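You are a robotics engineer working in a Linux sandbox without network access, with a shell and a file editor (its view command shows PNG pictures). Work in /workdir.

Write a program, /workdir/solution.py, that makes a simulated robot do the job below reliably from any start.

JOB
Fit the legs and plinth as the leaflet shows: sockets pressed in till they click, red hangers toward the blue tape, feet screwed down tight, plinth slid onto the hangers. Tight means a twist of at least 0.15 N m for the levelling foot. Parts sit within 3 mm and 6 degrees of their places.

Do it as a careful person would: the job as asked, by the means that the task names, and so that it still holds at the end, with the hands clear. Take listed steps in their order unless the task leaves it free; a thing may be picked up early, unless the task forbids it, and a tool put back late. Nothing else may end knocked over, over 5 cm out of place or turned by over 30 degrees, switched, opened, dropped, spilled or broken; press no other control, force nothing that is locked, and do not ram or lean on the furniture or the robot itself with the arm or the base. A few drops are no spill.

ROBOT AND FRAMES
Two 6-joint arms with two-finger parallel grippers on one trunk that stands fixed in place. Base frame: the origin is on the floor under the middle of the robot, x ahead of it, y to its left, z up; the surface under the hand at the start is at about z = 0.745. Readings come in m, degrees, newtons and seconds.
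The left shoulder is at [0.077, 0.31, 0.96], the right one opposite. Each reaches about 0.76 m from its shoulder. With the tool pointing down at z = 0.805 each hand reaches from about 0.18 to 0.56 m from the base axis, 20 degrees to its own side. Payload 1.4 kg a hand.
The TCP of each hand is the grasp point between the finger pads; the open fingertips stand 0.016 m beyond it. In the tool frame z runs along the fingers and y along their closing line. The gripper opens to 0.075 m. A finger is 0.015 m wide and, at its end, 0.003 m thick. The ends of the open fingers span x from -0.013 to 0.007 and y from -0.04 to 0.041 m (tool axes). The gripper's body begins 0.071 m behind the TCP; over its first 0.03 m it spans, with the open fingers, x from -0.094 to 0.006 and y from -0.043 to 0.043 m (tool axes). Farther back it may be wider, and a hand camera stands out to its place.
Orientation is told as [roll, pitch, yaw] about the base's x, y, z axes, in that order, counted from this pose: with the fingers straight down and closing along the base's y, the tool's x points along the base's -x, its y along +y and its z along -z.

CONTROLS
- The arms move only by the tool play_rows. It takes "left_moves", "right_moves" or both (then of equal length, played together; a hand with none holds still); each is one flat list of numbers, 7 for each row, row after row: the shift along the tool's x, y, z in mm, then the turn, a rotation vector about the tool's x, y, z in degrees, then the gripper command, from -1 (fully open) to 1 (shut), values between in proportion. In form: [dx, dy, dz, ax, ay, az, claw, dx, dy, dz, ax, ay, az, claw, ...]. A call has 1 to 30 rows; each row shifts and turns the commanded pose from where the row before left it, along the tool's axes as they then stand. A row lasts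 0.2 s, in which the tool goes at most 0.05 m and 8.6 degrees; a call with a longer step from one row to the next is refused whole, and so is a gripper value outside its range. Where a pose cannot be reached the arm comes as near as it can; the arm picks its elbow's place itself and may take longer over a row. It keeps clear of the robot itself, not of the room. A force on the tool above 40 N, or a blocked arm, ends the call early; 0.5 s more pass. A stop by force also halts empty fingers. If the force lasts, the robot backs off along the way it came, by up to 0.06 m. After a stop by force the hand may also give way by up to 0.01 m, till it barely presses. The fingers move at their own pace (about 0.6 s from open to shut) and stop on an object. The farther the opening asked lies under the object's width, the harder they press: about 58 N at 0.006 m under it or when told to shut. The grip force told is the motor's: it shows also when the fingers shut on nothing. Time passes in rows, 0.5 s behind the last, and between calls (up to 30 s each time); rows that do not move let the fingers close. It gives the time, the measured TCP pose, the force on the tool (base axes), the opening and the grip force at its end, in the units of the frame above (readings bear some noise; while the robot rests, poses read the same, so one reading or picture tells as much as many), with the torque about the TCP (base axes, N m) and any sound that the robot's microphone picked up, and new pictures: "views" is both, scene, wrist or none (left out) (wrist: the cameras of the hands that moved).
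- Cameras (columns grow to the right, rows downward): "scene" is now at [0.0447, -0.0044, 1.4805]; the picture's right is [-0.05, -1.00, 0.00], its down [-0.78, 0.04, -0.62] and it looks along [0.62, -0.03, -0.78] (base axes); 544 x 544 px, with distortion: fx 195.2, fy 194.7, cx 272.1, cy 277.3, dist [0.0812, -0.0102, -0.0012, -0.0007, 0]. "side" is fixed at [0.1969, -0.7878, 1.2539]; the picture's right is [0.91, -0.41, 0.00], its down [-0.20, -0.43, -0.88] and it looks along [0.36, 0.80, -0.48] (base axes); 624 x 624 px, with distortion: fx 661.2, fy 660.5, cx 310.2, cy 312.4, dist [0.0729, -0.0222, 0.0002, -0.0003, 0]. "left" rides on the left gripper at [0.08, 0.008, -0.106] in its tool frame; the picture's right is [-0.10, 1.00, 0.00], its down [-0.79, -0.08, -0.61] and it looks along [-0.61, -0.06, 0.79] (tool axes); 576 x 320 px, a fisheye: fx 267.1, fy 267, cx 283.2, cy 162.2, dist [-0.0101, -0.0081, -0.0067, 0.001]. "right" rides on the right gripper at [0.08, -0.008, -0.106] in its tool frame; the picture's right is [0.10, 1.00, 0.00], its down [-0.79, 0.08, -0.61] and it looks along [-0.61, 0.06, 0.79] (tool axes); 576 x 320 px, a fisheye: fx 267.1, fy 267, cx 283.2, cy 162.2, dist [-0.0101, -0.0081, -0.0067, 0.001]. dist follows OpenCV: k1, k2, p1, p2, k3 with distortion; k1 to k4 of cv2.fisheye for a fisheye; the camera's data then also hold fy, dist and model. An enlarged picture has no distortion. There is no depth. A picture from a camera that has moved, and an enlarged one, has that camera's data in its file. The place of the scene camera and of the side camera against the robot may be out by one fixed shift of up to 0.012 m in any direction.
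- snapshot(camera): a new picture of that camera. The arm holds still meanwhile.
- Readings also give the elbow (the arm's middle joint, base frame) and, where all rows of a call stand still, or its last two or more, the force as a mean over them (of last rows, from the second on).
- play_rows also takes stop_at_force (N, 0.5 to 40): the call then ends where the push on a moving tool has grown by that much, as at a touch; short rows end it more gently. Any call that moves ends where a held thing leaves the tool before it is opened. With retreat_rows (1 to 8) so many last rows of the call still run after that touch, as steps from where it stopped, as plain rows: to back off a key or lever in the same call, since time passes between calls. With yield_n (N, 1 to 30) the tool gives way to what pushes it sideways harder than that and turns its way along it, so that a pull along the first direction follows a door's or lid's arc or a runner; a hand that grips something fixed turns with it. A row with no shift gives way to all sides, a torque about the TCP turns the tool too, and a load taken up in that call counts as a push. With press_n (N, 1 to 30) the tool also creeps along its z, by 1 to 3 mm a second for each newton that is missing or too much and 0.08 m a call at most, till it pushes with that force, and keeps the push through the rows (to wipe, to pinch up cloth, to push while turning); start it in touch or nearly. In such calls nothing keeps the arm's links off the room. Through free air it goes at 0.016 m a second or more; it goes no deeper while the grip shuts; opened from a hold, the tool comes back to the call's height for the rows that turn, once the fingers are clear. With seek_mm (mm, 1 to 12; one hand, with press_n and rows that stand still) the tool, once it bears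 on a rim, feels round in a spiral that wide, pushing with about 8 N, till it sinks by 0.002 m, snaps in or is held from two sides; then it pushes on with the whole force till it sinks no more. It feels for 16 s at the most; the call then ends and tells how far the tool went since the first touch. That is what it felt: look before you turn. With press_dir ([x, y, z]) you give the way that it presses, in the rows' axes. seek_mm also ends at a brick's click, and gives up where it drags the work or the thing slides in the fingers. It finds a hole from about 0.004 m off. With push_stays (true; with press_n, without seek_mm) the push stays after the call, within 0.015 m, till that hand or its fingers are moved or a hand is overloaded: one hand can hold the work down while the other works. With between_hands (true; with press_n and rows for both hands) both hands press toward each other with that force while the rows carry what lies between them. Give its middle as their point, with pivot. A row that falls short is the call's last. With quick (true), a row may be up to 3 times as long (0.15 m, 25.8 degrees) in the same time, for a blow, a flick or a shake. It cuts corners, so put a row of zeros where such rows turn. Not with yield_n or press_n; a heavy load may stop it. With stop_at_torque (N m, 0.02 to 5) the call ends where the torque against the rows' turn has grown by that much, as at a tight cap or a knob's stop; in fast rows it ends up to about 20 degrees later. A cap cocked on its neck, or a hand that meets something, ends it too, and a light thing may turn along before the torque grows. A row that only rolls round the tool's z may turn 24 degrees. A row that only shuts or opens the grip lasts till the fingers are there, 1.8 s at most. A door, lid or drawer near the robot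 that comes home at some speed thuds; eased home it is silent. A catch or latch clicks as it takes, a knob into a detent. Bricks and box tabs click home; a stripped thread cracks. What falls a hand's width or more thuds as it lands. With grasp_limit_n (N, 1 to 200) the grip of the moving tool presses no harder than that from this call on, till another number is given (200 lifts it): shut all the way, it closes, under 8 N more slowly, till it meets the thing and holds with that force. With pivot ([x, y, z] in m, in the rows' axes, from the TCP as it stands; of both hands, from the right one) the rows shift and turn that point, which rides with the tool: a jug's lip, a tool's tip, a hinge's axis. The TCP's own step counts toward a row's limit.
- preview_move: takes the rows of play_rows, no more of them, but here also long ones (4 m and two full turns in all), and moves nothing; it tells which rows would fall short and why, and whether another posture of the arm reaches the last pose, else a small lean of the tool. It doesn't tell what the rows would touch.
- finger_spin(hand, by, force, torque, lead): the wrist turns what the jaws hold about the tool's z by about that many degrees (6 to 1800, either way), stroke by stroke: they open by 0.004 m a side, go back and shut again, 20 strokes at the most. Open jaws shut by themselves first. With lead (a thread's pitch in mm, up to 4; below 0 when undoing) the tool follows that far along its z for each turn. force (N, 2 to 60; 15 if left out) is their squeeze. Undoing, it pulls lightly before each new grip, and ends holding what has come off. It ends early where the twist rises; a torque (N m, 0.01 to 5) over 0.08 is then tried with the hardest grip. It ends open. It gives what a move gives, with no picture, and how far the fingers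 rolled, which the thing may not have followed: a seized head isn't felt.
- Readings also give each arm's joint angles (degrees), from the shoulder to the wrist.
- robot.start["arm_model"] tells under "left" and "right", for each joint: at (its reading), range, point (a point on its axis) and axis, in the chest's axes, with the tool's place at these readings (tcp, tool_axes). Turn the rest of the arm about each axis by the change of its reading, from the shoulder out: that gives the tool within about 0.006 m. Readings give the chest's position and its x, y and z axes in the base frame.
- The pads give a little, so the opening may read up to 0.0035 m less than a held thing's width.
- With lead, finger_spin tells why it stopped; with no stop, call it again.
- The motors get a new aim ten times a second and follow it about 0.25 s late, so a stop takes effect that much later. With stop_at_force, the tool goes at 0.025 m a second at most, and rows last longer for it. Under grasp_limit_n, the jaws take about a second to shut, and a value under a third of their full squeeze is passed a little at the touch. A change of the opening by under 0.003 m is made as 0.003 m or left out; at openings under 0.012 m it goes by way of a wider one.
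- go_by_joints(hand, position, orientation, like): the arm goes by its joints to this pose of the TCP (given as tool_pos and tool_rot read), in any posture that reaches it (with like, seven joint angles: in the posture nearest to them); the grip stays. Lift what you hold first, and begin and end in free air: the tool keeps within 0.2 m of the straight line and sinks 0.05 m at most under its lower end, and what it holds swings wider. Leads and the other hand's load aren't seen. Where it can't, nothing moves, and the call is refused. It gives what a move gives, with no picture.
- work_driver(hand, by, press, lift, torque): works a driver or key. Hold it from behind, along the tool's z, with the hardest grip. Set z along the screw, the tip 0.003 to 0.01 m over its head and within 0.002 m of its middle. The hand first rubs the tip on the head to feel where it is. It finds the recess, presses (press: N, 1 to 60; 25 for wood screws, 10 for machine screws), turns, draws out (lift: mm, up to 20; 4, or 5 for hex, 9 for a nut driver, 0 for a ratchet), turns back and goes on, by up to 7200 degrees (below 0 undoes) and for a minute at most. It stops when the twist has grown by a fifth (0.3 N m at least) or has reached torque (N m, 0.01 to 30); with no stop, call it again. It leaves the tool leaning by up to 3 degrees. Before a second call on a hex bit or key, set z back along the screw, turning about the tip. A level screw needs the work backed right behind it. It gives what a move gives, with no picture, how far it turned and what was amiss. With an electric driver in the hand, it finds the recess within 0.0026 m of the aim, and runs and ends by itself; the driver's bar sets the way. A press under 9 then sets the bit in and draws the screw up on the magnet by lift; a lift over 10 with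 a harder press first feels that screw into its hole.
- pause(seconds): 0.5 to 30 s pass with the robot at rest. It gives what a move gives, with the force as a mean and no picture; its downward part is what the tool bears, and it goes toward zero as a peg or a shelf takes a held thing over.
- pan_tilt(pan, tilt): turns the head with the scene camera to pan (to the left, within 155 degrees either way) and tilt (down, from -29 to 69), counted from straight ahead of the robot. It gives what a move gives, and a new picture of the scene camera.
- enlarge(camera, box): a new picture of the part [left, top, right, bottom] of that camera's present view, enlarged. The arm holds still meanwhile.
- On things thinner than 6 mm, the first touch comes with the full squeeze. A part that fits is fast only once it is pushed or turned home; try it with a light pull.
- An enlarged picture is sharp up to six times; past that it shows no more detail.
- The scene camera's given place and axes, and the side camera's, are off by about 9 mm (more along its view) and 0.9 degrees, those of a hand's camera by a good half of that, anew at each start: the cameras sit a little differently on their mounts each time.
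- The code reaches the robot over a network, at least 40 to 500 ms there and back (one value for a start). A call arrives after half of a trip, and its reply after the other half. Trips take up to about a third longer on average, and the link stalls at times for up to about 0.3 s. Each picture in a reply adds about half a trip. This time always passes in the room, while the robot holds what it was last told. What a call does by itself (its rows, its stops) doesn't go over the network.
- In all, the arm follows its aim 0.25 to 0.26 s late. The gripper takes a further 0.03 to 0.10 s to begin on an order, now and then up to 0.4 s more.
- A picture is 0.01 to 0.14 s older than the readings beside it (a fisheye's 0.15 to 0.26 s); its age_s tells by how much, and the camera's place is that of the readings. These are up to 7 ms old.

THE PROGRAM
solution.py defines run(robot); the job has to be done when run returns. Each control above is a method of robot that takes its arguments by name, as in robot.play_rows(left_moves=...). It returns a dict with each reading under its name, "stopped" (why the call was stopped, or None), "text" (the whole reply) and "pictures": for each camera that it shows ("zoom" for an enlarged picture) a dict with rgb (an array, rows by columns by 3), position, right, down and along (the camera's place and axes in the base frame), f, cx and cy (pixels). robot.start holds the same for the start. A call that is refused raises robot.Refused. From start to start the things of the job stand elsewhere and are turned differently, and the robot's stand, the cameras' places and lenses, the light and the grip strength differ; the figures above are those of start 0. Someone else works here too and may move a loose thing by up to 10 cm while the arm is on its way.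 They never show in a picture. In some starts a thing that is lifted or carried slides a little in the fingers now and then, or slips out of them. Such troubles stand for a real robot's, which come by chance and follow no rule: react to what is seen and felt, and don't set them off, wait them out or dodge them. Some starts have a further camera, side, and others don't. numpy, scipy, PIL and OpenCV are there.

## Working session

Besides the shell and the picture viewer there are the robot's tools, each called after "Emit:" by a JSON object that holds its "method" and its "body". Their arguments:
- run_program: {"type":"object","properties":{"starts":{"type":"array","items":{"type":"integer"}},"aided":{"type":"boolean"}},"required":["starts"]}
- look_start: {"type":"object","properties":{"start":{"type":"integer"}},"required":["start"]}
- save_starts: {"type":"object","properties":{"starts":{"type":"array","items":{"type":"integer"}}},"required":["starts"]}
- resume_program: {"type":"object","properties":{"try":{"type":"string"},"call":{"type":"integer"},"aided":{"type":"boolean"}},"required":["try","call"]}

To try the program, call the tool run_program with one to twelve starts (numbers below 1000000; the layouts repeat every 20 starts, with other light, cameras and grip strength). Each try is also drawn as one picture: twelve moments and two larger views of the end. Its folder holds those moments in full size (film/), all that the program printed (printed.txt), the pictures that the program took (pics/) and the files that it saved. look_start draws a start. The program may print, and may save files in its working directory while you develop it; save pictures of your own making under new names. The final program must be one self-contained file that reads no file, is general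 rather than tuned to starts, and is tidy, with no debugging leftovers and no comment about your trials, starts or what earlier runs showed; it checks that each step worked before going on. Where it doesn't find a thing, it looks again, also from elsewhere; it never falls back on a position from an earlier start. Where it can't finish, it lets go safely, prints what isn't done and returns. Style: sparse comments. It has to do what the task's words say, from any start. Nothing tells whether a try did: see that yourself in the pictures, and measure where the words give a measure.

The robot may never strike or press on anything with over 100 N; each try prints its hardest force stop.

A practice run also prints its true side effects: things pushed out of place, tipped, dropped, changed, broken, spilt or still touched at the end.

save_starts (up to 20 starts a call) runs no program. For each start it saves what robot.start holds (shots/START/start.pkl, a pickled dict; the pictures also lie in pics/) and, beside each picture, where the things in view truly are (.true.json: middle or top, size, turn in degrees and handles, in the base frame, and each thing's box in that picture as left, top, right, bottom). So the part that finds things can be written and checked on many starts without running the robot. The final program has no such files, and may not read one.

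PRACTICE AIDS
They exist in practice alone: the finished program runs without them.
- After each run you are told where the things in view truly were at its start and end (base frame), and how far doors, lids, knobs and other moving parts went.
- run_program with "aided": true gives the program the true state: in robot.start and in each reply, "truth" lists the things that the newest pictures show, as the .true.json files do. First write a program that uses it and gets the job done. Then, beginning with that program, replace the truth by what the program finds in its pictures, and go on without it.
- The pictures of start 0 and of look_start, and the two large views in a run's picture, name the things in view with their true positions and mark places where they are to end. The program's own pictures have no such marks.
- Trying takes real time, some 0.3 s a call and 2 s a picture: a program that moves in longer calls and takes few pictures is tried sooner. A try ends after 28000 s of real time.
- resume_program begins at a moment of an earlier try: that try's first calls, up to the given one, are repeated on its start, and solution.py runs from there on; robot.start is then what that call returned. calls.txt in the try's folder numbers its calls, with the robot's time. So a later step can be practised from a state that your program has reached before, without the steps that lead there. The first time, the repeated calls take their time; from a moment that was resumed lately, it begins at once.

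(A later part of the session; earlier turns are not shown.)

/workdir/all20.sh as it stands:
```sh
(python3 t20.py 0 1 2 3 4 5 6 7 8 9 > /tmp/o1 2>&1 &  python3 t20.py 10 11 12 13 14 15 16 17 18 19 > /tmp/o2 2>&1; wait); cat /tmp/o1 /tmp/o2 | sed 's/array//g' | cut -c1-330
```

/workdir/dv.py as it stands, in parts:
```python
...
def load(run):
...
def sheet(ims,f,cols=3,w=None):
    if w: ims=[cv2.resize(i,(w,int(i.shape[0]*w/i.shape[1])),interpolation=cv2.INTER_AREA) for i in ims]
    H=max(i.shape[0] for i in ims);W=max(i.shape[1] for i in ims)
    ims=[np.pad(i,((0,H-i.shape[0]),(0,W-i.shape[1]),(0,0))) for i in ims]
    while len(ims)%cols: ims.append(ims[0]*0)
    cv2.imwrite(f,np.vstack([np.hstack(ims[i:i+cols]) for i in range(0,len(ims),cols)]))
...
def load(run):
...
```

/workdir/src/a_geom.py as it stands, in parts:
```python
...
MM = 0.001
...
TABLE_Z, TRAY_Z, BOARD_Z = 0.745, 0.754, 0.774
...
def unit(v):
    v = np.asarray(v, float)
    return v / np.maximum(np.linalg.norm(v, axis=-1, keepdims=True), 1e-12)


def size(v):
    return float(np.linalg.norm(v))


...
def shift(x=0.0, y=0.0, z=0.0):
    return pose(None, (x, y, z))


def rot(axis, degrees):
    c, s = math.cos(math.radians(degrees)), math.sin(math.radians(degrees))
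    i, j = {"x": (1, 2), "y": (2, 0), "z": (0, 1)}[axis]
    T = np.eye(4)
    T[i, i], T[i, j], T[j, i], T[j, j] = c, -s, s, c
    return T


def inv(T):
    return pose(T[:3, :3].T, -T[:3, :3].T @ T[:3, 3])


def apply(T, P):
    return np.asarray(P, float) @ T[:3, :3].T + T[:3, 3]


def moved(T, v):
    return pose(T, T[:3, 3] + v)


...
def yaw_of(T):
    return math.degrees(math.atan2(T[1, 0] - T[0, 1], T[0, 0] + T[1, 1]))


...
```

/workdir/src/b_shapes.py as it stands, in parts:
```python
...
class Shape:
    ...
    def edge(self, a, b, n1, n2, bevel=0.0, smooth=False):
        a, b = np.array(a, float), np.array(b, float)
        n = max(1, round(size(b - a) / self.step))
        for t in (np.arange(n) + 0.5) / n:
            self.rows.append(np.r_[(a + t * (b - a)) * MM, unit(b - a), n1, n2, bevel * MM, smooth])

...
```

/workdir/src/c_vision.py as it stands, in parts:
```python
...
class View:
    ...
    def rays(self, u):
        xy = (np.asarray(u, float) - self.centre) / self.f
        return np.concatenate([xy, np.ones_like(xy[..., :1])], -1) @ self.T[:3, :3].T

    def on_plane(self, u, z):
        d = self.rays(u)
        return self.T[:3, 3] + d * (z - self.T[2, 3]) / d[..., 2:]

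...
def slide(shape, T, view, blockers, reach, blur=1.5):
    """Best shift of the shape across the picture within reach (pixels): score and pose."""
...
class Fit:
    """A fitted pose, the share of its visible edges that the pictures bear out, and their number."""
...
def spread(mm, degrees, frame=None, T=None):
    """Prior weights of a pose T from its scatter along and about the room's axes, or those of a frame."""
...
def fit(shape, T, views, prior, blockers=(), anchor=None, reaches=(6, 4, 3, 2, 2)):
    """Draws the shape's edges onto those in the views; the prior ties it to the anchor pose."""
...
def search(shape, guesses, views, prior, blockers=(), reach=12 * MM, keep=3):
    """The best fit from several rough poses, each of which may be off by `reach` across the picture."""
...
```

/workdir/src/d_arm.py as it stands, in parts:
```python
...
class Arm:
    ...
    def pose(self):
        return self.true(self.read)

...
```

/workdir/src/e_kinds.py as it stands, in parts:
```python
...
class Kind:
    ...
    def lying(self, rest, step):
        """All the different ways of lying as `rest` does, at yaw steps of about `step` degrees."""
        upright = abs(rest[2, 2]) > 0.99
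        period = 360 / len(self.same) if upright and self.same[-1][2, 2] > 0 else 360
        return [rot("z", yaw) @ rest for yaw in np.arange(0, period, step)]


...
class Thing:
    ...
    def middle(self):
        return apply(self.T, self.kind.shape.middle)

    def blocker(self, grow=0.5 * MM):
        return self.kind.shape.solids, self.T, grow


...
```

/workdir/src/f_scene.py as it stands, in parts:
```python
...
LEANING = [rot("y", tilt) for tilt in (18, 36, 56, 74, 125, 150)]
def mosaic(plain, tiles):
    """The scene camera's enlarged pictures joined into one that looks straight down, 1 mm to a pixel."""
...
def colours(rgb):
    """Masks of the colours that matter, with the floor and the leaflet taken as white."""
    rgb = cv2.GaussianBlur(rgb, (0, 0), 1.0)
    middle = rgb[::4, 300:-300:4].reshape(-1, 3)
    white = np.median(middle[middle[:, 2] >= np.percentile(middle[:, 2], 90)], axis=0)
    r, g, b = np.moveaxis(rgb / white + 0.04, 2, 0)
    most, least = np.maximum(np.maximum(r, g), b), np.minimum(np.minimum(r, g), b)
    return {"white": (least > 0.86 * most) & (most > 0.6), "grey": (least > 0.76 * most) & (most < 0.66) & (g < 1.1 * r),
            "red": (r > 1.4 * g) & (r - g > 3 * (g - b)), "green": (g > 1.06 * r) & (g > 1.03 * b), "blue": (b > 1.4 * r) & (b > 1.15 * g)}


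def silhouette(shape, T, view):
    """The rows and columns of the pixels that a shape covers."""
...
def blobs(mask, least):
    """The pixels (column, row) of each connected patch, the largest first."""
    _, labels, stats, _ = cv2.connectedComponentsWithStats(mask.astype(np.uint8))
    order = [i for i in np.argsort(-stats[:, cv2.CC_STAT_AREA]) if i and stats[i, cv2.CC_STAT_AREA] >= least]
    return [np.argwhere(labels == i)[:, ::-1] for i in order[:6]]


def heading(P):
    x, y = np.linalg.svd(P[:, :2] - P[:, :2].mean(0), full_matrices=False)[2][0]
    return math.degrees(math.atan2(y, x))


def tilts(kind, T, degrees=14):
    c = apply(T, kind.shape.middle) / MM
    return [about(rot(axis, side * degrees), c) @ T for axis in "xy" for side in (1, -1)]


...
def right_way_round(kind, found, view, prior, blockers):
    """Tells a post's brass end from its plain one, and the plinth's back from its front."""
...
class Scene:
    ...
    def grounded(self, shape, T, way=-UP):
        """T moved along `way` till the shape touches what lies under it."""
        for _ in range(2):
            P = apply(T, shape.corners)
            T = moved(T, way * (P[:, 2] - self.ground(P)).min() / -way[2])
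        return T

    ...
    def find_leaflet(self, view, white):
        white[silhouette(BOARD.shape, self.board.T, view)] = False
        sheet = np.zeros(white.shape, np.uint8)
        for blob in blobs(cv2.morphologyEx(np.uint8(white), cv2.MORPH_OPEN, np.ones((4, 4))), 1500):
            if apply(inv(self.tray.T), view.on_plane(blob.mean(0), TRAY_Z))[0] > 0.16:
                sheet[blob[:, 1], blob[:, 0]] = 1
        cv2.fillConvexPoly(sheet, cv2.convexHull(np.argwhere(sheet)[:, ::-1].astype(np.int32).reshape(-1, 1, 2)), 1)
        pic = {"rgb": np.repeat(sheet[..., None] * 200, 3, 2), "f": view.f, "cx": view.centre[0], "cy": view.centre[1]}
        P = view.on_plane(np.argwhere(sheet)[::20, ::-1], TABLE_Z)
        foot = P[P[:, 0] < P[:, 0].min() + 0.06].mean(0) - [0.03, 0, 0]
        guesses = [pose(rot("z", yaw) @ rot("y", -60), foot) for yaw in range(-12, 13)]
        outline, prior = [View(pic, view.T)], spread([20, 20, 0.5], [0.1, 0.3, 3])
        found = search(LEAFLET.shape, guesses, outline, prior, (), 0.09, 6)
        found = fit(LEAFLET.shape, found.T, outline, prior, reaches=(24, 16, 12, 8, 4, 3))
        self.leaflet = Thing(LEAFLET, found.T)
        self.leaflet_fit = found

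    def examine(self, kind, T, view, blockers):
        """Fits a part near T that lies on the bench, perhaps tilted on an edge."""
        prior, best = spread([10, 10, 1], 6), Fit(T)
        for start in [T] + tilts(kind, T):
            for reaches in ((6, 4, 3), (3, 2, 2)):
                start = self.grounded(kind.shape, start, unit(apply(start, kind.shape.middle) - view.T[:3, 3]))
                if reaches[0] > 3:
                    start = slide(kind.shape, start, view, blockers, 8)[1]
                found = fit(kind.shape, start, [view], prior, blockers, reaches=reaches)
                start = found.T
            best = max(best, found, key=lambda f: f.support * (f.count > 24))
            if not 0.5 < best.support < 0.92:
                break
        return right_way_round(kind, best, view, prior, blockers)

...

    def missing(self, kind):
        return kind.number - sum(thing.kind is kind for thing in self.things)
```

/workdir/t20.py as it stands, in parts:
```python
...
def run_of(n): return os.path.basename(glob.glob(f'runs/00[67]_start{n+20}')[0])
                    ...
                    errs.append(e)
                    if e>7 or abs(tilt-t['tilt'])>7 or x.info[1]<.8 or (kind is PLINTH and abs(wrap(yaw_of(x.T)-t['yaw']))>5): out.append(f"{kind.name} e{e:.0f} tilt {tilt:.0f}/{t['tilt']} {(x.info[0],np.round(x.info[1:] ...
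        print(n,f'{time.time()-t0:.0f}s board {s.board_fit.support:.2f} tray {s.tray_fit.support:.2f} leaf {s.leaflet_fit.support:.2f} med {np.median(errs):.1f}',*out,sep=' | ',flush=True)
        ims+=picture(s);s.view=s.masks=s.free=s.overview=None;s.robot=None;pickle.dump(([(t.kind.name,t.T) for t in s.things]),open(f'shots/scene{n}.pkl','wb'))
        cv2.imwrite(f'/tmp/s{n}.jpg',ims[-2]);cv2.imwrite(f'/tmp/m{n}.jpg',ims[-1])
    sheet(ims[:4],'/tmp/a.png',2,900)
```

View /tmp/a.png

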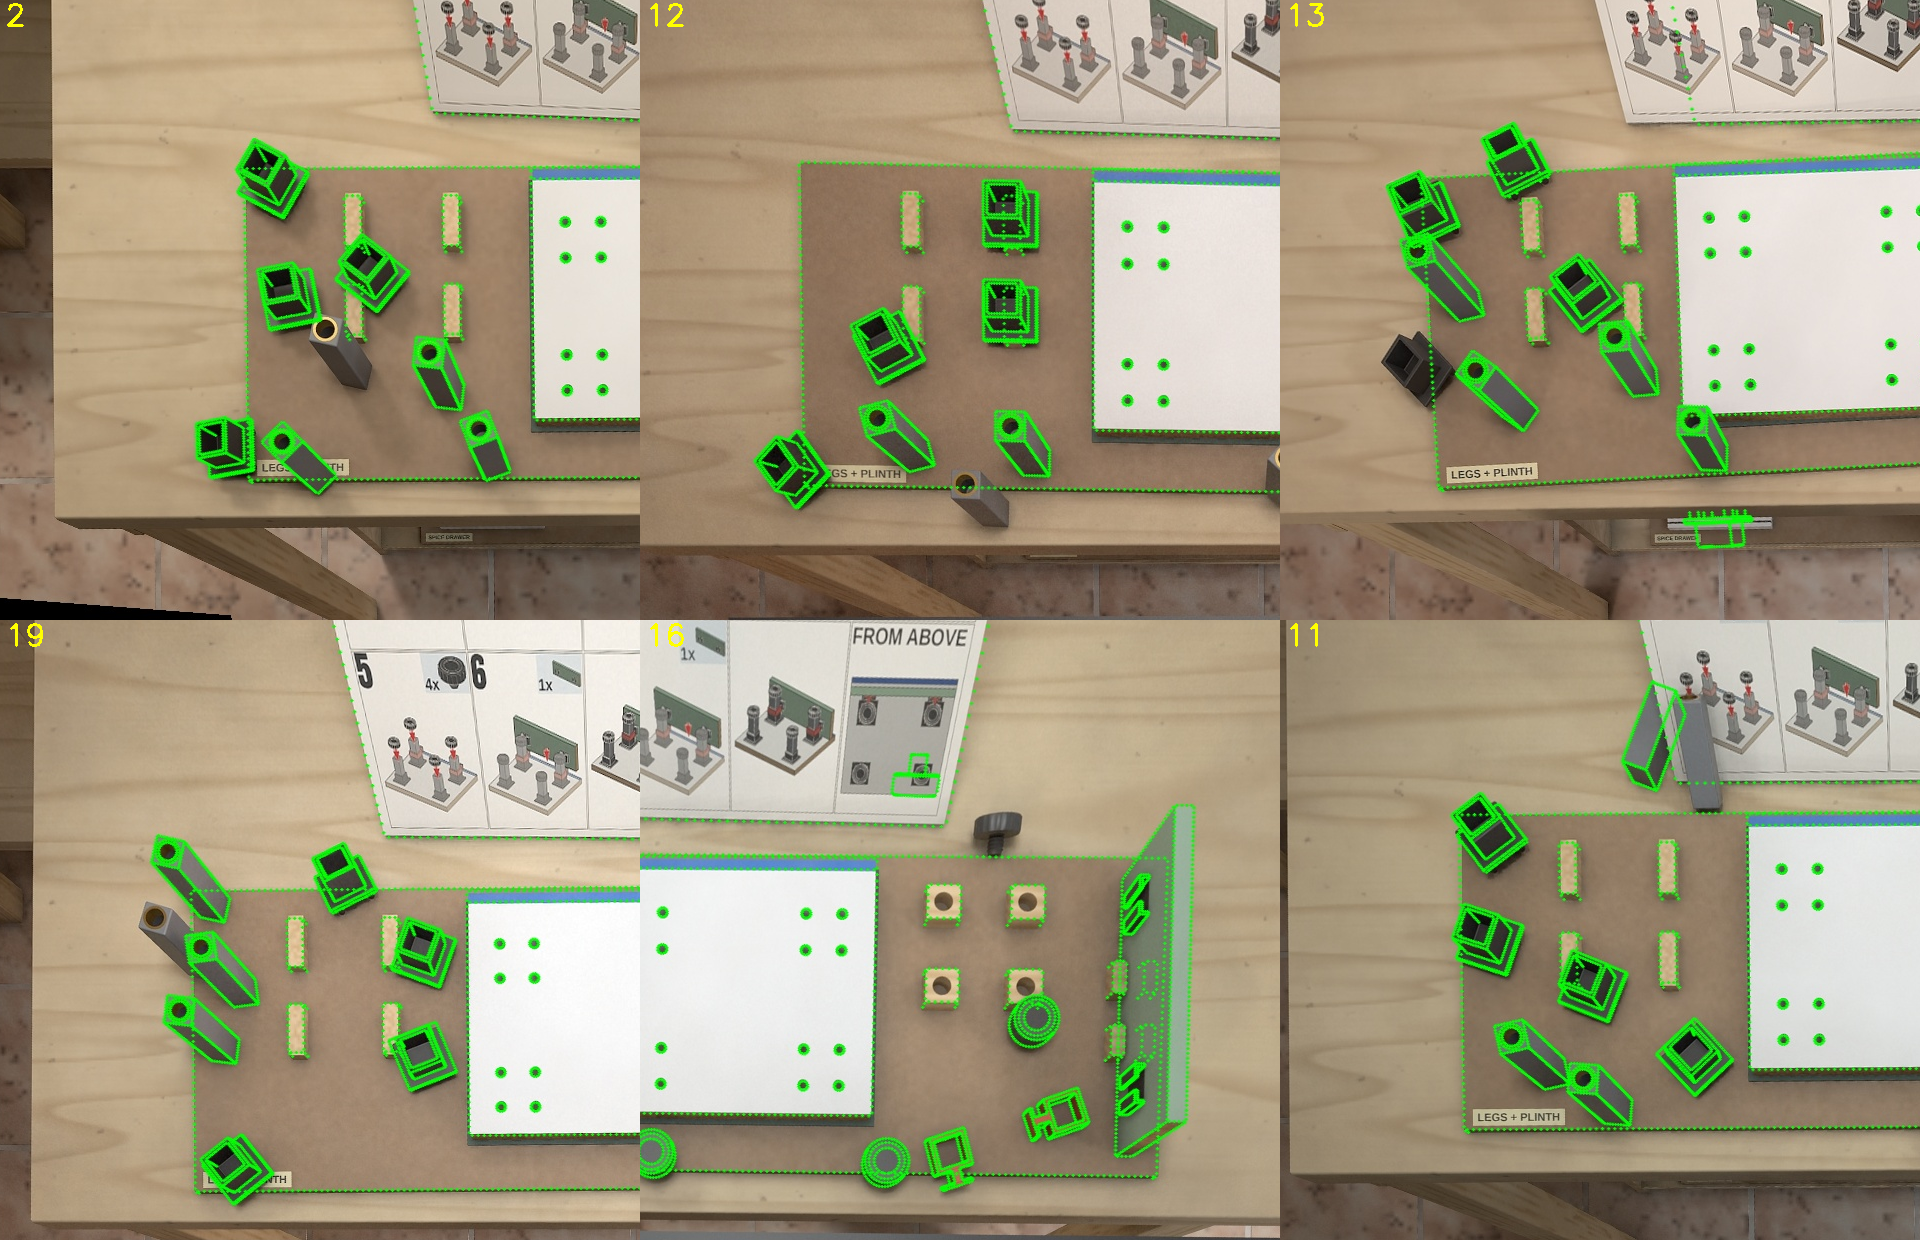

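```bash
cd /workdir && cat > t21.py <<'E'
from t20 import *
ims=[]
for n in map(int,sys.argv[1:]):
    r=load(run_of(n));v=mosaic(r[0]['pictures']['scene'],[x['pictures']['zoom'] for x in r[1:] if x.get('tag')=='tile'])
    rgb=cv2.GaussianBlur(v.rgb,(0,0),1.0);middle=rgb[::4,300:-300:4].reshape(-1,3)
    white=np.median(middle[middle[:,2]>=np.percentile(middle[:,2],90)],axis=0);print(n,white)
    R,G,B=np.moveaxis(rgb/white+.04,2,0)
    a=np.clip((B/R-.5)*2*255,0,255).astype(np.uint8);a=cv2.applyColorMap(a,cv2.COLORMAP_TURBO)[150:720,60:700]
    ims.append(a)
sheet(ims,'/tmp/a.png',3)
E
python3 t21.py 2 12 13 19 8 11
```

```text
2 [220.9707 212.9571 201.8482]
12 [224.4231 213.3836 206.791 ]
13 [225.01   214.5816 208.5429]
19 [245.6432 245.1696 245.223 ]
8 [230.0259 217.4745 211.6025]
11 [215.9312 218.4689 216.8147]
```

View /tmp/a.png

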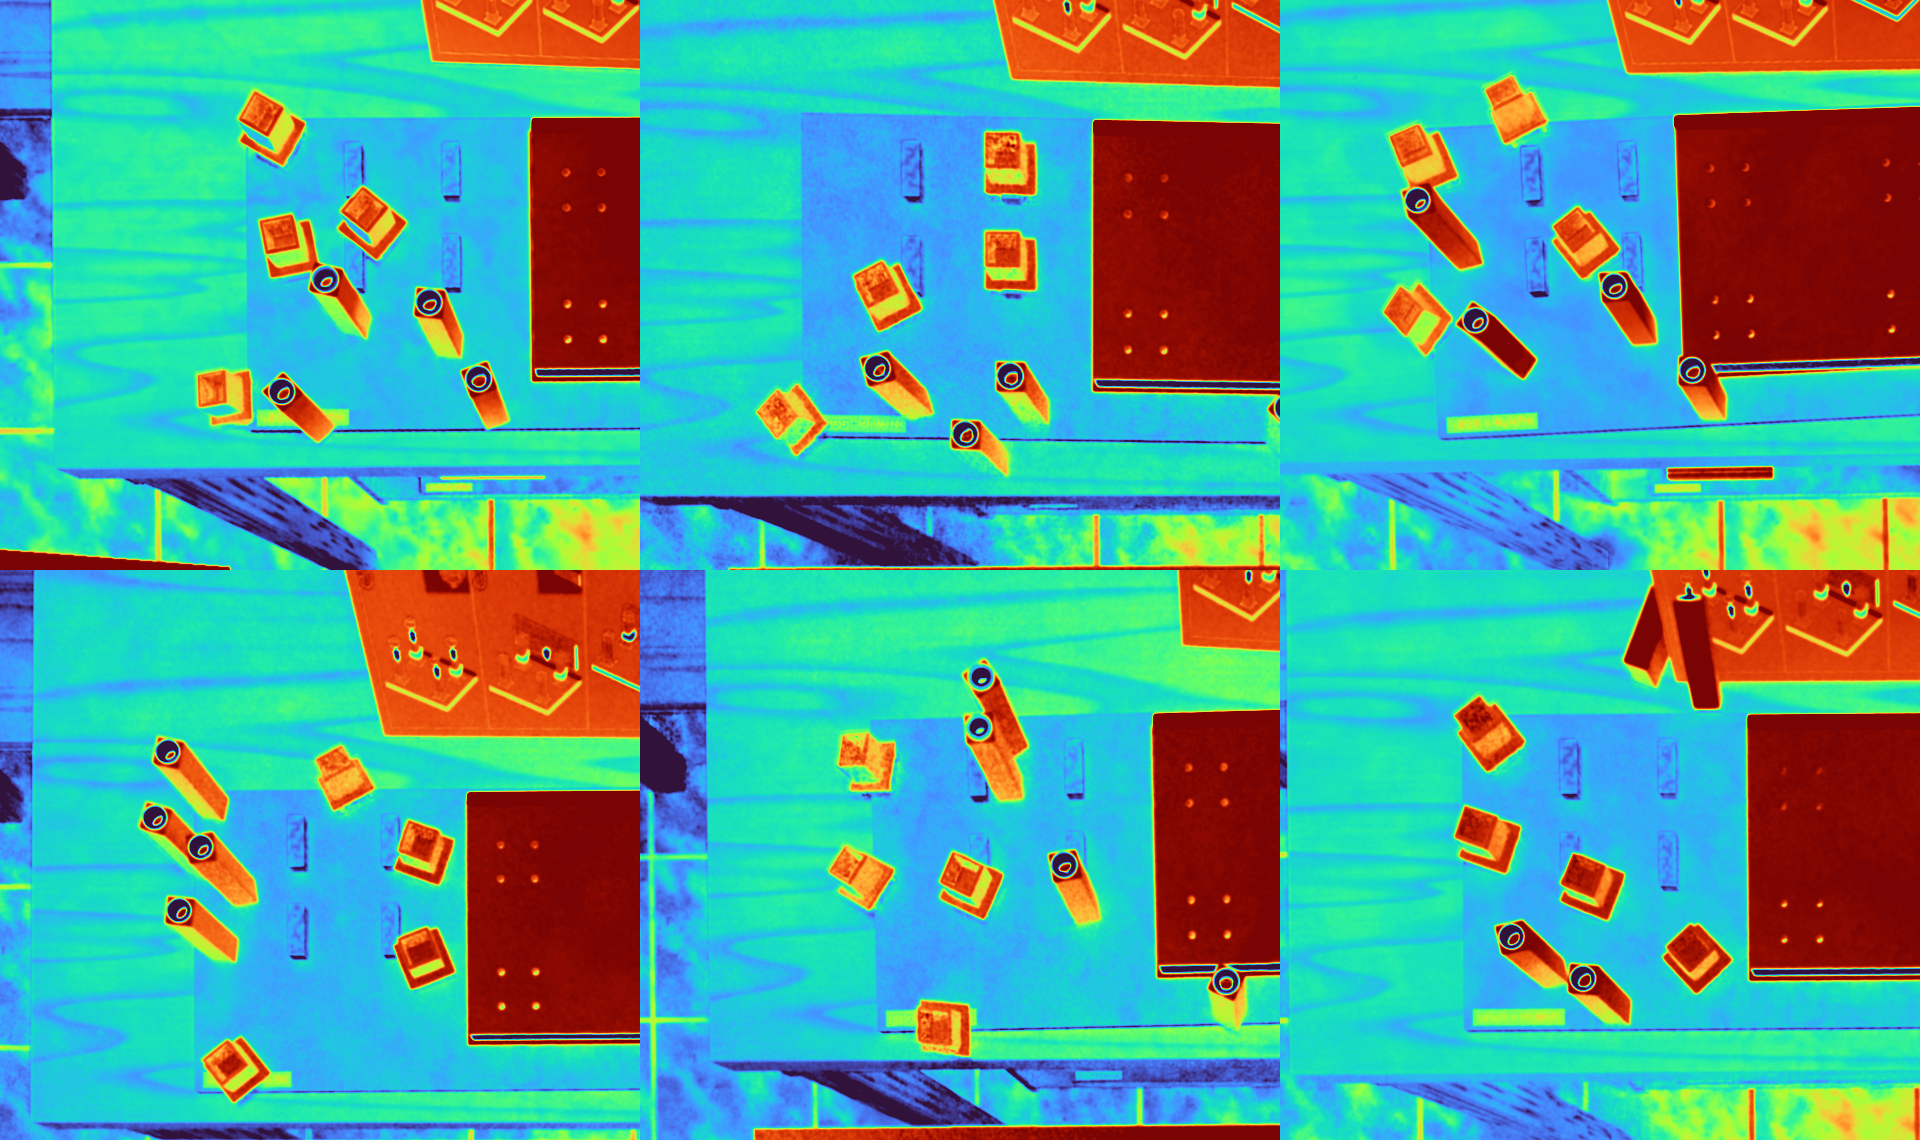

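```bash
cd /workdir && python3 - <<'E'
s=open('src/f_scene.py').read()
s=s.replace('''    return {"white": (least > 0.86 * most) & (most > 0.6), "grey": (least > 0.76 * most) & (most < 0.66) & (g < 1.1 * r),
            "red": (r > 1.4 * g) & (r - g > 3 * (g - b)), "green": (g > 1.06 * r) & (g > 1.03 * b), "blue": (b > 1.4 * r) & (b > 1.15 * g)}''',
'''    wood = np.median((b / r)[(b < 0.8 * r) & (r > 0.3)])
    green, red = (g > 1.06 * r) & (g > 1.03 * b), (r > 1.4 * g) & (r - g > 3 * (g - b))
    grey = cv2.morphologyEx(np.uint8((b > (wood + 0.06) * r) & (b < 1.3 * r) & (most < 0.62) & ~green), cv2.MORPH_OPEN, np.ones((2, 2)))
    grey = (grey > 0) | (cv2.morphologyEx(grey, cv2.MORPH_CLOSE, np.ones((15, 15))) > 0) & (b < (wood - 0.05) * r) & ~red
    return {"white": (least > 0.86 * most) & (most > 0.6), "grey": grey, "red": red, "green": green, "blue": (b > 1.4 * r) & (b > 1.15 * g)}''')
a=s.index('    def examine(');b=s.index('    def missing(')
s=s[:a]+'''    def agreement(self, kind, T, view, free):
        """How well a part at T covers its colour, and no more."""
        mask, patch = self.masks[kind.colour], silhouette(kind.shape, T, view)
        if not free[patch].any():
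            return 0.0
        window = tuple(slice(max(0, i.min() - 6), i.max() + 7) for i in patch)
        inside = np.zeros(mask[window].shape, np.uint8)
        inside[patch[0] - window[0].start, patch[1] - window[1].start] = 1
        band = cv2.dilate(inside, np.ones((11, 11))) > cv2.dilate(inside, np.ones((3, 3)))
        return mask[patch][free[patch]].mean() * min(1, 2.5 * free[patch].mean()) * (1 - (mask & free)[window][band].mean())

    def examine(self, kind, T, view, free, blockers):
        """Fits a part near T that lies on the bench, perhaps tilted on an edge."""
        prior, best = spread([10, 10, 1], 6), Fit(T)
        for start in [T] + tilts(kind, T):
            for reaches in ((6, 4, 3), (3, 2, 2)):
                start = self.grounded(kind.shape, start, unit(apply(start, kind.shape.middle) - view.T[:3, 3]))
                if reaches[0] > 3:
                    start = slide(kind.shape, start, view, blockers, 8)[1]
                found = fit(kind.shape, start, [view], prior, blockers, reaches=reaches)
                start = found.T
            found.merit = found.support * (found.count > 24) * self.agreement(kind, found.T, view, free)**0.5
            best = max(best, found, key=lambda f: f.merit)
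            if not 0.4 < best.merit < 0.9:
                break
        best.T = right_way_round(kind, best, view, prior, blockers).T
        return best

    def sightings(self, kind, view, free, rests, blockers):
        """Fits of a part, lying in one of the given ways, wherever its colour shows."""
        mask = cv2.morphologyEx(np.uint8(self.masks[kind.colour] & free), cv2.MORPH_OPEN, np.ones((3, 3) if kind is HANGER else (9, 9)))
        if kind is PLINTH:
            groups = [(blob.mean(0), [rot("z", heading(view.on_plane(blob, TRAY_Z)) + d) @ rest
                                      for d in np.arange(-12, 13, 1.5) for rest in rests]) for blob in blobs(mask, 1500)]
        else:
            turns = [T for rest in rests for T in kind.lying(rest, 15)]
            dense = cv2.blur(np.float32(mask), (18, 18))[::20, ::20] > (0.25 if kind is HANGER else 0.45)
            groups = [(cell[::-1] * 20, turns) for cell in np.argwhere(dense)]
        slid = []
        for u, turns in groups[::-1][:150]:
            way, tries = unit(view.rays(u)), []
            for T in turns:
                T = self.grounded(kind.shape, moved(T, view.on_plane(u, 0.78) - apply(T, kind.shape.middle)), way)
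                tries.append(slide(kind.shape, T, view, blockers[-1:], 30 if kind is PLINTH else 14))
            slid += [(score * self.agreement(kind, T, view, free), T) for score, T in sorted(tries, key=lambda s: -s[0])[:5]]
        chosen = []
        for _, T in sorted(slid, key=lambda s: -s[0]):
            gaps = [size(apply(T, kind.shape.middle) - apply(other, kind.shape.middle)) for other in chosen]
            if len(chosen) < 4 + 4 * self.missing(kind) and np.sum(np.less(gaps, 15 * MM)) < 3:
                chosen.append(T)
        return [self.examine(kind, T, view, free, blockers) for T in chosen]

    def find_parts(self, view):
        rows, columns = np.indices(view.rgb.shape[:2], np.float32)
        x, y, _ = np.moveaxis(apply(inv(self.tray.T), view.on_plane(np.stack([columns, rows], -1), TRAY_Z)), 2, 0)
        free = (x > -0.2) & (np.abs(y) < 0.58)
        free[silhouette(LEAFLET.shape, self.leaflet.T @ shift(x=0.1), view)] = False
        for thing in self.fitted:
            free[silhouette(thing.kind.shape, thing.T, view)] = False
        before, self.loose = self.loose, []
        for stage, least in (("as before", 0.76), ("as usual", 0.76), ("lying", 0.76), ("any way", 0.5)):
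            late = stage in ("lying", "any way")
            blockers = [thing.blocker() for thing in (self.loose + self.fitted if late else []) + [self.leaflet]]
            found = []
            for kind in (k for k in PARTS if self.missing(k)):
                if stage == "as before":
                    fits = [self.examine(kind, thing.T, view, free, blockers) for thing in before if thing.kind is kind]
                else:
                    rests = {"as usual": kind.rests[:1], "lying": kind.rests, "any way": kind.rests + LEANING}[stage]
                    fits = self.sightings(kind, view, free, rests, blockers)
                found += [(kind, f) for f in fits]
            for kind, f in sorted(found, key=lambda c: -c[1].merit * c[1].count**0.1):
                merit = f.support * self.agreement(kind, f.T, view, free)**0.5
                if self.missing(kind) and f.count > 24 and merit > least:
                    self.loose.append(Thing(kind, f.T))
                    self.loose[-1].info = (stage, f.support, merit)
                    free[silhouette(kind.shape, f.T, view)] = False
        self.free = free

'''+s[b:]
a=s.index('        P = view.on_plane(np.argwhere(sheet)');b=s.index('        outline, prior =')
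s=s[:a]+'''        P = view.on_plane(np.argwhere(sheet)[::20, ::-1], TABLE_Z)
        low = P[P[:, 0] < P[:, 0].min() + 0.09]
        guesses = [pose(rot("z", yaw) @ rot("y", -60), [P[:, 0].min() + 0.01, (low[:, 1].min() + low[:, 1].max()) / 2, TABLE_Z])
                   for yaw in range(-12, 13)]
'''+s[b:]
s=s.replace("found = search(LEAFLET.shape, guesses, outline, prior, (), 0.09, 6)","found = search(LEAFLET.shape, guesses, outline, prior, (), 0.04, 6)")
open('src/f_scene.py','w').write(s)
E
sed -i 's/x.info\[1\]<.8 /x.info[2]<.7 /' t20.py; sh all20.sh
```

```text
0 | 9s board 1.00 tray 0.72 leaf 1.00 med 2.1 | plinth e4 tilt 2/0 ('as usual', ([0.9 , 0.79]))
1 | 19s board 1.00 tray 0.81 leaf 1.00 med 2.3 | plinth e4 tilt 2/0 ('as usual', ([0.89, 0.78]))
2 | 17s board 1.00 tray 0.73 leaf 1.00 med 2.0 | plinth e5 tilt 2/0 ('as usual', ([0.91, 0.81]))
3 | 41s board 1.00 tray 0.69 leaf 0.96 med 2.7 | post e209 tilt 1/0 ('as usual', ([0.99, 0.93])) | hanger e2 tilt 22/15 ('as usual', ([0.91, 0.85])) | plinth e5 tilt 1/0 ('any way', ([0.59, 0.56])) | socket e8 tilt 18/12 ('any way', ([0.81, 0.76]))
4 | 24s board 1.00 tray 0.70 leaf 0.71 med 3.1 | plinth e3 tilt 3/0 ('any way', ([0.81, 0.71])) | socket e6 tilt 8/0 ('as usual', ([0.87, 0.78]))
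5 | 41s board 0.99 tray 0.77 leaf 0.93 med 2.4 | plinth e6 tilt 2/0 ('any way', ([0.87, 0.64])) | socket e4 tilt 9/0 ('as usual', ([0.84, 0.79]))
6 | 32s board 0.99 tray 0.79 leaf 0.36 med 2.6 | plinth e5 tilt 2/0 ('any way', ([0.87, 0.64])) | socket e6 tilt 8/0 ('as usual', ([0.86, 0.81])) | socket e6 tilt 29/15 ('any way', ([0.78, 0.61]))
7 | 17s board 1.00 tray 0.78 leaf 1.00 med 9.3 | post e10 tilt 90/90 ('lying', ([0.97, 0.93])) | hanger e8 tilt 16/0 ('as usual', ([0.91, 0.87])) | plinth e999 tilt 0/0  | socket e10 tilt 2/1 ('as usual', ([0.85, 0.8 ])) | socket e10 tilt 8/0 ('as usual', ([0.89, 0.81])) | socket e11 tilt 6/15 ('as usual', ([0.81, 0.77])) | sock
8 | 29s board 1.00 tray 0.74 leaf 1.00 med 2.4 | plinth e5 tilt 2/0 ('as usual', ([0.9 , 0.78])) | socket e5 tilt 16/15 ('any way', ([0.78, 0.67]))
9 | 23s board 1.00 tray 0.73 leaf 1.00 med 2.1 | hanger e4 tilt 10/0 ('as usual', ([0.91, 0.83])) | plinth e7 tilt 2/0 ('any way', ([0.9 , 0.75]))
10 | 8s board 1.00 tray 0.76 leaf 1.00 med 2.6 | plinth e4 tilt 2/0 ('as usual', ([0.88, 0.77]))
11 | 15s board 1.00 tray 0.72 leaf 0.98 med 2.5 | post e8 tilt 128/36 ('any way', ([0.89, 0.7 ])) | plinth e5 tilt 2/0 ('as usual', ([0.89, 0.78])) | socket e8 tilt 9/0 ('as usual', ([0.88, 0.83]))
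12 | 22s board 1.00 tray 0.78 leaf 1.00 med 4.5 | plinth e9 tilt 1/0 ('any way', ([0.58, 0.55]))
13 | 17s board 0.99 tray 0.76 leaf 0.19 med 2.3 | plinth e5 tilt 2/0 ('as usual', ([0.89, 0.77])) | socket e8 tilt 8/0 ('as usual', ([0.8 , 0.76])) | socket e8 tilt 16/15 ('any way', ([0.82, 0.77]))
14 | 15s board 1.00 tray 0.80 leaf 0.94 med 3.6 | plinth e9 tilt 1/0 ('any way', ([0.53, 0.52])) | foot e4 tilt 36/45 ('as usual', ([0.81, 0.78])) | foot e8 tilt 3/1 ('as usual', ([0.95, 0.86]))
15 | 22s board 1.00 tray 0.69 leaf 0.99 med 2.1 | plinth e5 tilt 2/0 ('as usual', ([0.9 , 0.79]))
16 | 13s board 1.00 tray 0.71 leaf 1.00 med 2.0 | hanger e3 tilt 9/0 ('as usual', ([0.9 , 0.82])) | plinth e5 tilt 2/0 ('as usual', ([0.9 , 0.79]))
17 | 14s board 1.00 tray 0.74 leaf 1.00 med 2.8 | post e12 tilt 91/90 ('lying', ([0.95, 0.91])) | plinth e4 tilt 2/0 ('any way', ([0.86, 0.75]))
18 | 8s board 1.00 tray 0.71 leaf 1.00 med 2.4 | plinth e4 tilt 2/0 ('as usual', ([0.9 , 0.78])) | socket e6 tilt 9/0 ('as usual', ([0.89, 0.83]))
19 | 35s board 1.00 tray 0.74 leaf 0.97 med 2.6 | plinth e5 tilt 2/0 ('as usual', ([0.9 , 0.78])) | socket e22 tilt 80/15 ('any way', ([0.8 , 0.75]))
```

```bash
cd /workdir && python3 - <<'E'
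s=open('src/f_scene.py').read()
s=s.replace('''            found.merit = found.support * (found.count > 24)''','''            found = right_way_round(kind, found, view, prior, blockers)
            found.merit = found.support * (found.count > 24)''')
s=s.replace('''        best.T = right_way_round(kind, best, view, prior, blockers).T
''','')
open('src/f_scene.py','w').write(s)
import cv2,numpy as np
ims=[]
for n in (3,6,13,19):
    a=cv2.imread(f'/tmp/s{n}.jpg');a=cv2.resize(a,None,fx=.7,fy=.7,interpolation=cv2.INTER_AREA)
    cv2.putText(a,str(n),(5,25),0,1,(0,255,255),2);ims.append(a)
cv2.imwrite('/tmp/a.png',np.vstack([np.hstack(ims[:2]),np.hstack(ims[2:])]))
E
```

```text
(no output)
```

View /tmp/a.png

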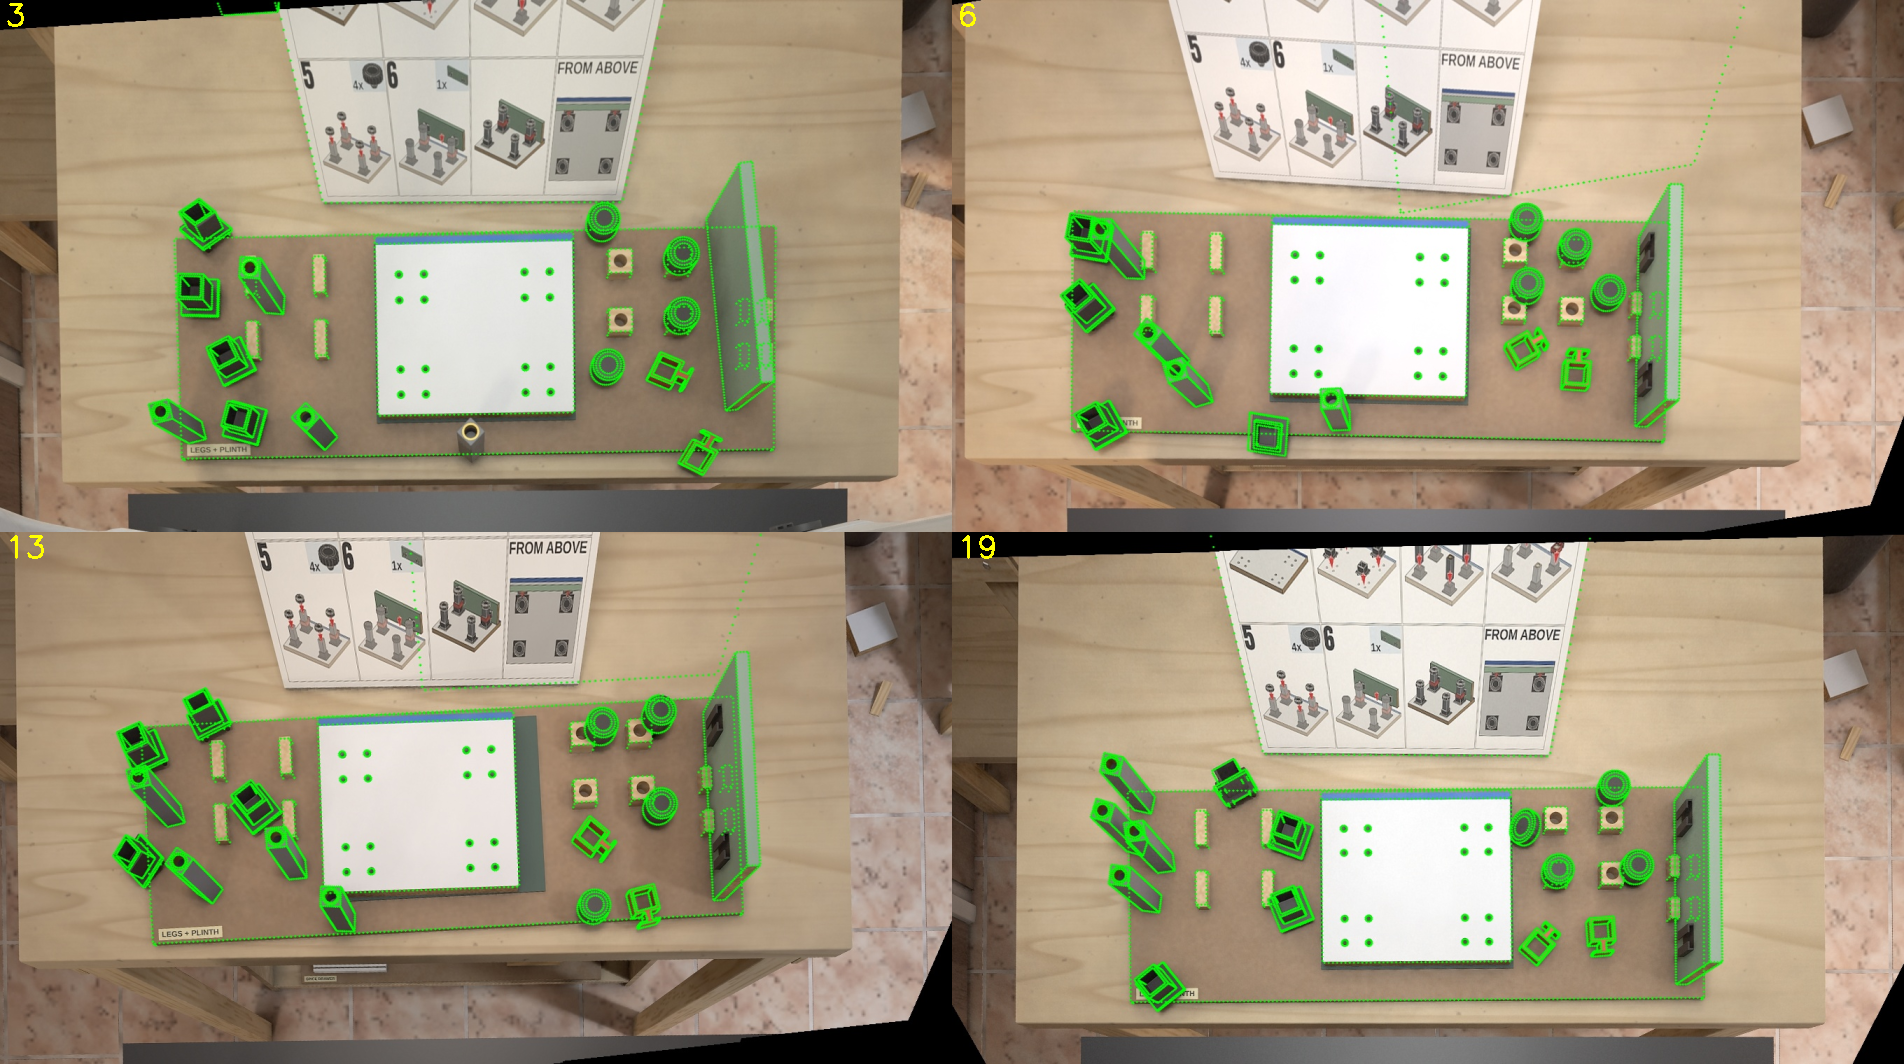

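```bash
cd /workdir && python3 - <<'E'
s=open('src/f_scene.py').read()
s=s.replace('''            if apply(inv(self.tray.T), view.on_plane(blob.mean(0), TRAY_Z))[0] > 0.16:
''','''            x, y, _ = apply(inv(self.tray.T), view.on_plane(blob.mean(0), TRAY_Z))
            if x > 0.16 and abs(y) < 0.32:
''')
s=s.replace("free = (x > -0.2) & (np.abs(y) < 0.58)","free = (x > -0.2) & (x < 0.36) & (np.abs(y) < 0.58) & (cv2.erode(view.rgb.max(2), np.ones((9, 9))) > 0)")
open('src/f_scene.py','w').write(s)
E
sh all20.sh
```

```text
0 | 8s board 1.00 tray 0.72 leaf 1.00 med 2.3
1 | 21s board 1.00 tray 0.81 leaf 1.00 med 2.3
2 | 19s board 1.00 tray 0.73 leaf 1.00 med 2.0
3 | 24s board 1.00 tray 0.69 leaf 0.96 med 2.4 | post e2 tilt 1/0 ('any way', ([0.91, 0.65])) | hanger e2 tilt 22/15 ('as usual', ([0.91, 0.85])) | socket e8 tilt 18/12 ('any way', ([0.81, 0.76]))
4 | 19s board 1.00 tray 0.70 leaf 0.71 med 3.2 | plinth e7 tilt 3/0 ('any way', ([0.81, 0.71])) | socket e7 tilt 8/0 ('as usual', ([0.87, 0.78]))
5 | 42s board 0.99 tray 0.77 leaf 0.93 med 2.4 | plinth e3 tilt 2/0 ('any way', ([0.87, 0.64])) | socket e4 tilt 9/0 ('as usual', ([0.84, 0.79]))
6 | 32s board 0.99 tray 0.79 leaf 0.95 med 2.5 | plinth e4 tilt 2/0 ('any way', ([0.87, 0.64])) | socket e6 tilt 8/0 ('as usual', ([0.86, 0.81])) | socket e6 tilt 29/15 ('any way', ([0.78, 0.61]))
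7 | 11s board 1.00 tray 0.78 leaf 1.00 med 4.6 | post e7 tilt 90/90 ('lying', ([0.97, 0.93])) | hanger e4 tilt 16/0 ('as usual', ([0.91, 0.87])) | plinth e9 tilt 1/0 ('as usual', ([0.99, 0.95])) | socket e6 tilt 8/0 ('as usual', ([0.89, 0.81])) | socket e3 tilt 6/15 ('as usual', ([0.81, 0.77]))
8 | 29s board 1.00 tray 0.74 leaf 1.00 med 2.4 | socket e6 tilt 16/15 ('any way', ([0.78, 0.67]))
9 | 24s board 1.00 tray 0.73 leaf 1.00 med 2.5 | hanger e4 tilt 10/0 ('as usual', ([0.91, 0.83]))
10 | 8s board 1.00 tray 0.76 leaf 1.00 med 2.9
11 | 17s board 1.00 tray 0.72 leaf 0.98 med 2.6 | post e8 tilt 128/36 ('any way', ([0.89, 0.7 ])) | socket e8 tilt 9/0 ('as usual', ([0.88, 0.83]))
12 | 21s board 1.00 tray 0.78 leaf 1.00 med 4.5 | plinth e9 tilt 1/0 ('as usual', ([0.99, 0.95]))
13 | 17s board 0.99 tray 0.76 leaf 1.00 med 2.9 | socket e9 tilt 8/0 ('as usual', ([0.8 , 0.76])) | socket e9 tilt 16/15 ('any way', ([0.82, 0.77]))
14 | 12s board 1.00 tray 0.80 leaf 0.94 med 3.6 | plinth e9 tilt 1/0 ('as usual', ([0.98, 0.95])) | foot e4 tilt 36/45 ('as usual', ([0.81, 0.78])) | foot e8 tilt 3/1 ('as usual', ([0.95, 0.86]))
15 | 16s board 1.00 tray 0.69 leaf 0.99 med 2.1
16 | 14s board 1.00 tray 0.71 leaf 1.00 med 2.0 | post e7 tilt 93/90 ('lying', ([0.93, 0.88])) | hanger e3 tilt 9/0 ('as usual', ([0.9 , 0.82]))
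17 | 15s board 1.00 tray 0.74 leaf 1.00 med 3.1 | post e12 tilt 91/90 ('lying', ([0.95, 0.91]))
18 | 9s board 1.00 tray 0.71 leaf 1.00 med 2.4 | socket e6 tilt 9/0 ('as usual', ([0.89, 0.83]))
19 | 20s board 1.00 tray 0.74 leaf 0.97 med 2.6 | socket e22 tilt 80/15 ('any way', ([0.8 , 0.75]))
```

```bash
cd /workdir
python3 - <<'E'
from dv import *
for n in range(20):
    d=pickle.load(open(f'shots/scene{n}.pkl','rb'));g={k:T for k,T in d}
    B=inv(g['tray'])@g['floor'];L=inv(g['tray'])@g['leaflet'];P=inv(g['tray'])@g['plinth']
    print(n,'board',np.round(B[:2,3]*1000),round(yaw_of(B)),'leaf',np.round(L[:3,3]*1000),round(math.degrees(math.atan2(L[1,0],L[0,0]))),'plinth',np.round(P[:3,3]*1000),round(yaw_of(P)),'tray',np.round(g['tray'][:2,3],3))
r=load('013_start6')
for x in r:
    if 'snap' in x.get('text',''): print(x['text']);print({k:v for k,v in x.items() if k not in('text','pictures','truth','args')});break
z=[x for x in r if x['call']=='enlarge'][3];print(z['args'],z['pictures']['zoom']['rgb'].shape,z['pictures']['zoom']['f'])
E
```

```text
0 board [17. 12.] -93 leaf [195.   3. -10.] 5 plinth [  -1. -374.    1.] 180 tray [ 0.503 -0.016]
1 board [16. -1.] -90 leaf [188. -26. -10.] 3 plinth [  -1. -374.    1.] 180 tray [ 0.525 -0.044]
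2 board [16. -1.] -90 leaf [206.  24. -10.] -2 plinth [  -1. -374.    2.] 180 tray [ 0.472 -0.05 ]
3 board [16. -1.] -90 leaf [200.   1. -10.] -1 plinth [  38. -354.   -5.] 5 tray [0.401 0.003]
4 board [-15.  -2.] -13 leaf [193. -66.  -9.] 3 plinth [  -1. -373.    3.] 180 tray [0.442 0.063]
5 board [16. -1.] -90 leaf [204.  12.  -9.] -1 plinth [  -1. -375.    1.] 180 tray [0.503 0.107]
6 board [16. -1.] -90 leaf [201.  14. -10.] -2 plinth [  -1. -374.    2.] 180 tray [0.426 0.082]
7 board [16. -1.] -90 leaf [201.  33. -10.] -1 plinth [ 135. -414.   -9.] 26 tray [0.386 0.116]
8 board [16. -1.] -90 leaf [ 205. -103.  -10.] -5 plinth [  -1. -374.    2.] 179 tray [ 0.448 -0.034]
9 board [16. -1.] -90 leaf [200.  17. -10.] -1 plinth [  -1. -375.    2.] 180 tray [0.395 0.1  ]
10 board [16. -1.] -90 leaf [198.   5. -10.] -4 plinth [  -2. -373.    2.] 179 tray [ 0.438 -0.004]
11 board [16. -1.] -90 leaf [189.  -1. -10.] 0 plinth [  -1. -374.    1.] 180 tray [0.44 0.01]
12 board [16. -0.] -90 leaf [192.   8. -10.] 0 plinth [ 132. -427.   -9.] 20 tray [0.456 0.024]
13 board [14. 31.] -91 leaf [194.   5. -10.] -2 plinth [  -1. -374.    2.] 180 tray [0.482 0.048]
14 board [16. -1.] -90 leaf [187. -24. -10.] -3 plinth [  87. -419.   -9.] 18 tray [ 0.495 -0.107]
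15 board [-53. -31.] -180 leaf [183.  18. -10.] 1 plinth [  -1. -375.    2.] 180 tray [0.408 0.089]
16 board [16. -1.] -90 leaf [192.   5. -10.] -1 plinth [  -1. -374.    2.] 180 tray [0.398 0.027]
17 board [16. -1.] -90 leaf [198. -69. -10.] 0 plinth [  -1. -374.    2.] 180 tray [0.439 0.07 ]
18 board [16. -1.] -90 leaf [180.  18. -10.] 1 plinth [  -1. -374.    2.] 179 tray [ 0.444 -0.003]
19 board [16. -1.] -90 leaf [209.  13. -10.] -1 plinth [  -1. -374.    2.] 179 tray [0.388 0.017]
{'camera': 'left', 'box': [44, 0, 480, 302]} (576, 576, 3) 175.3
```

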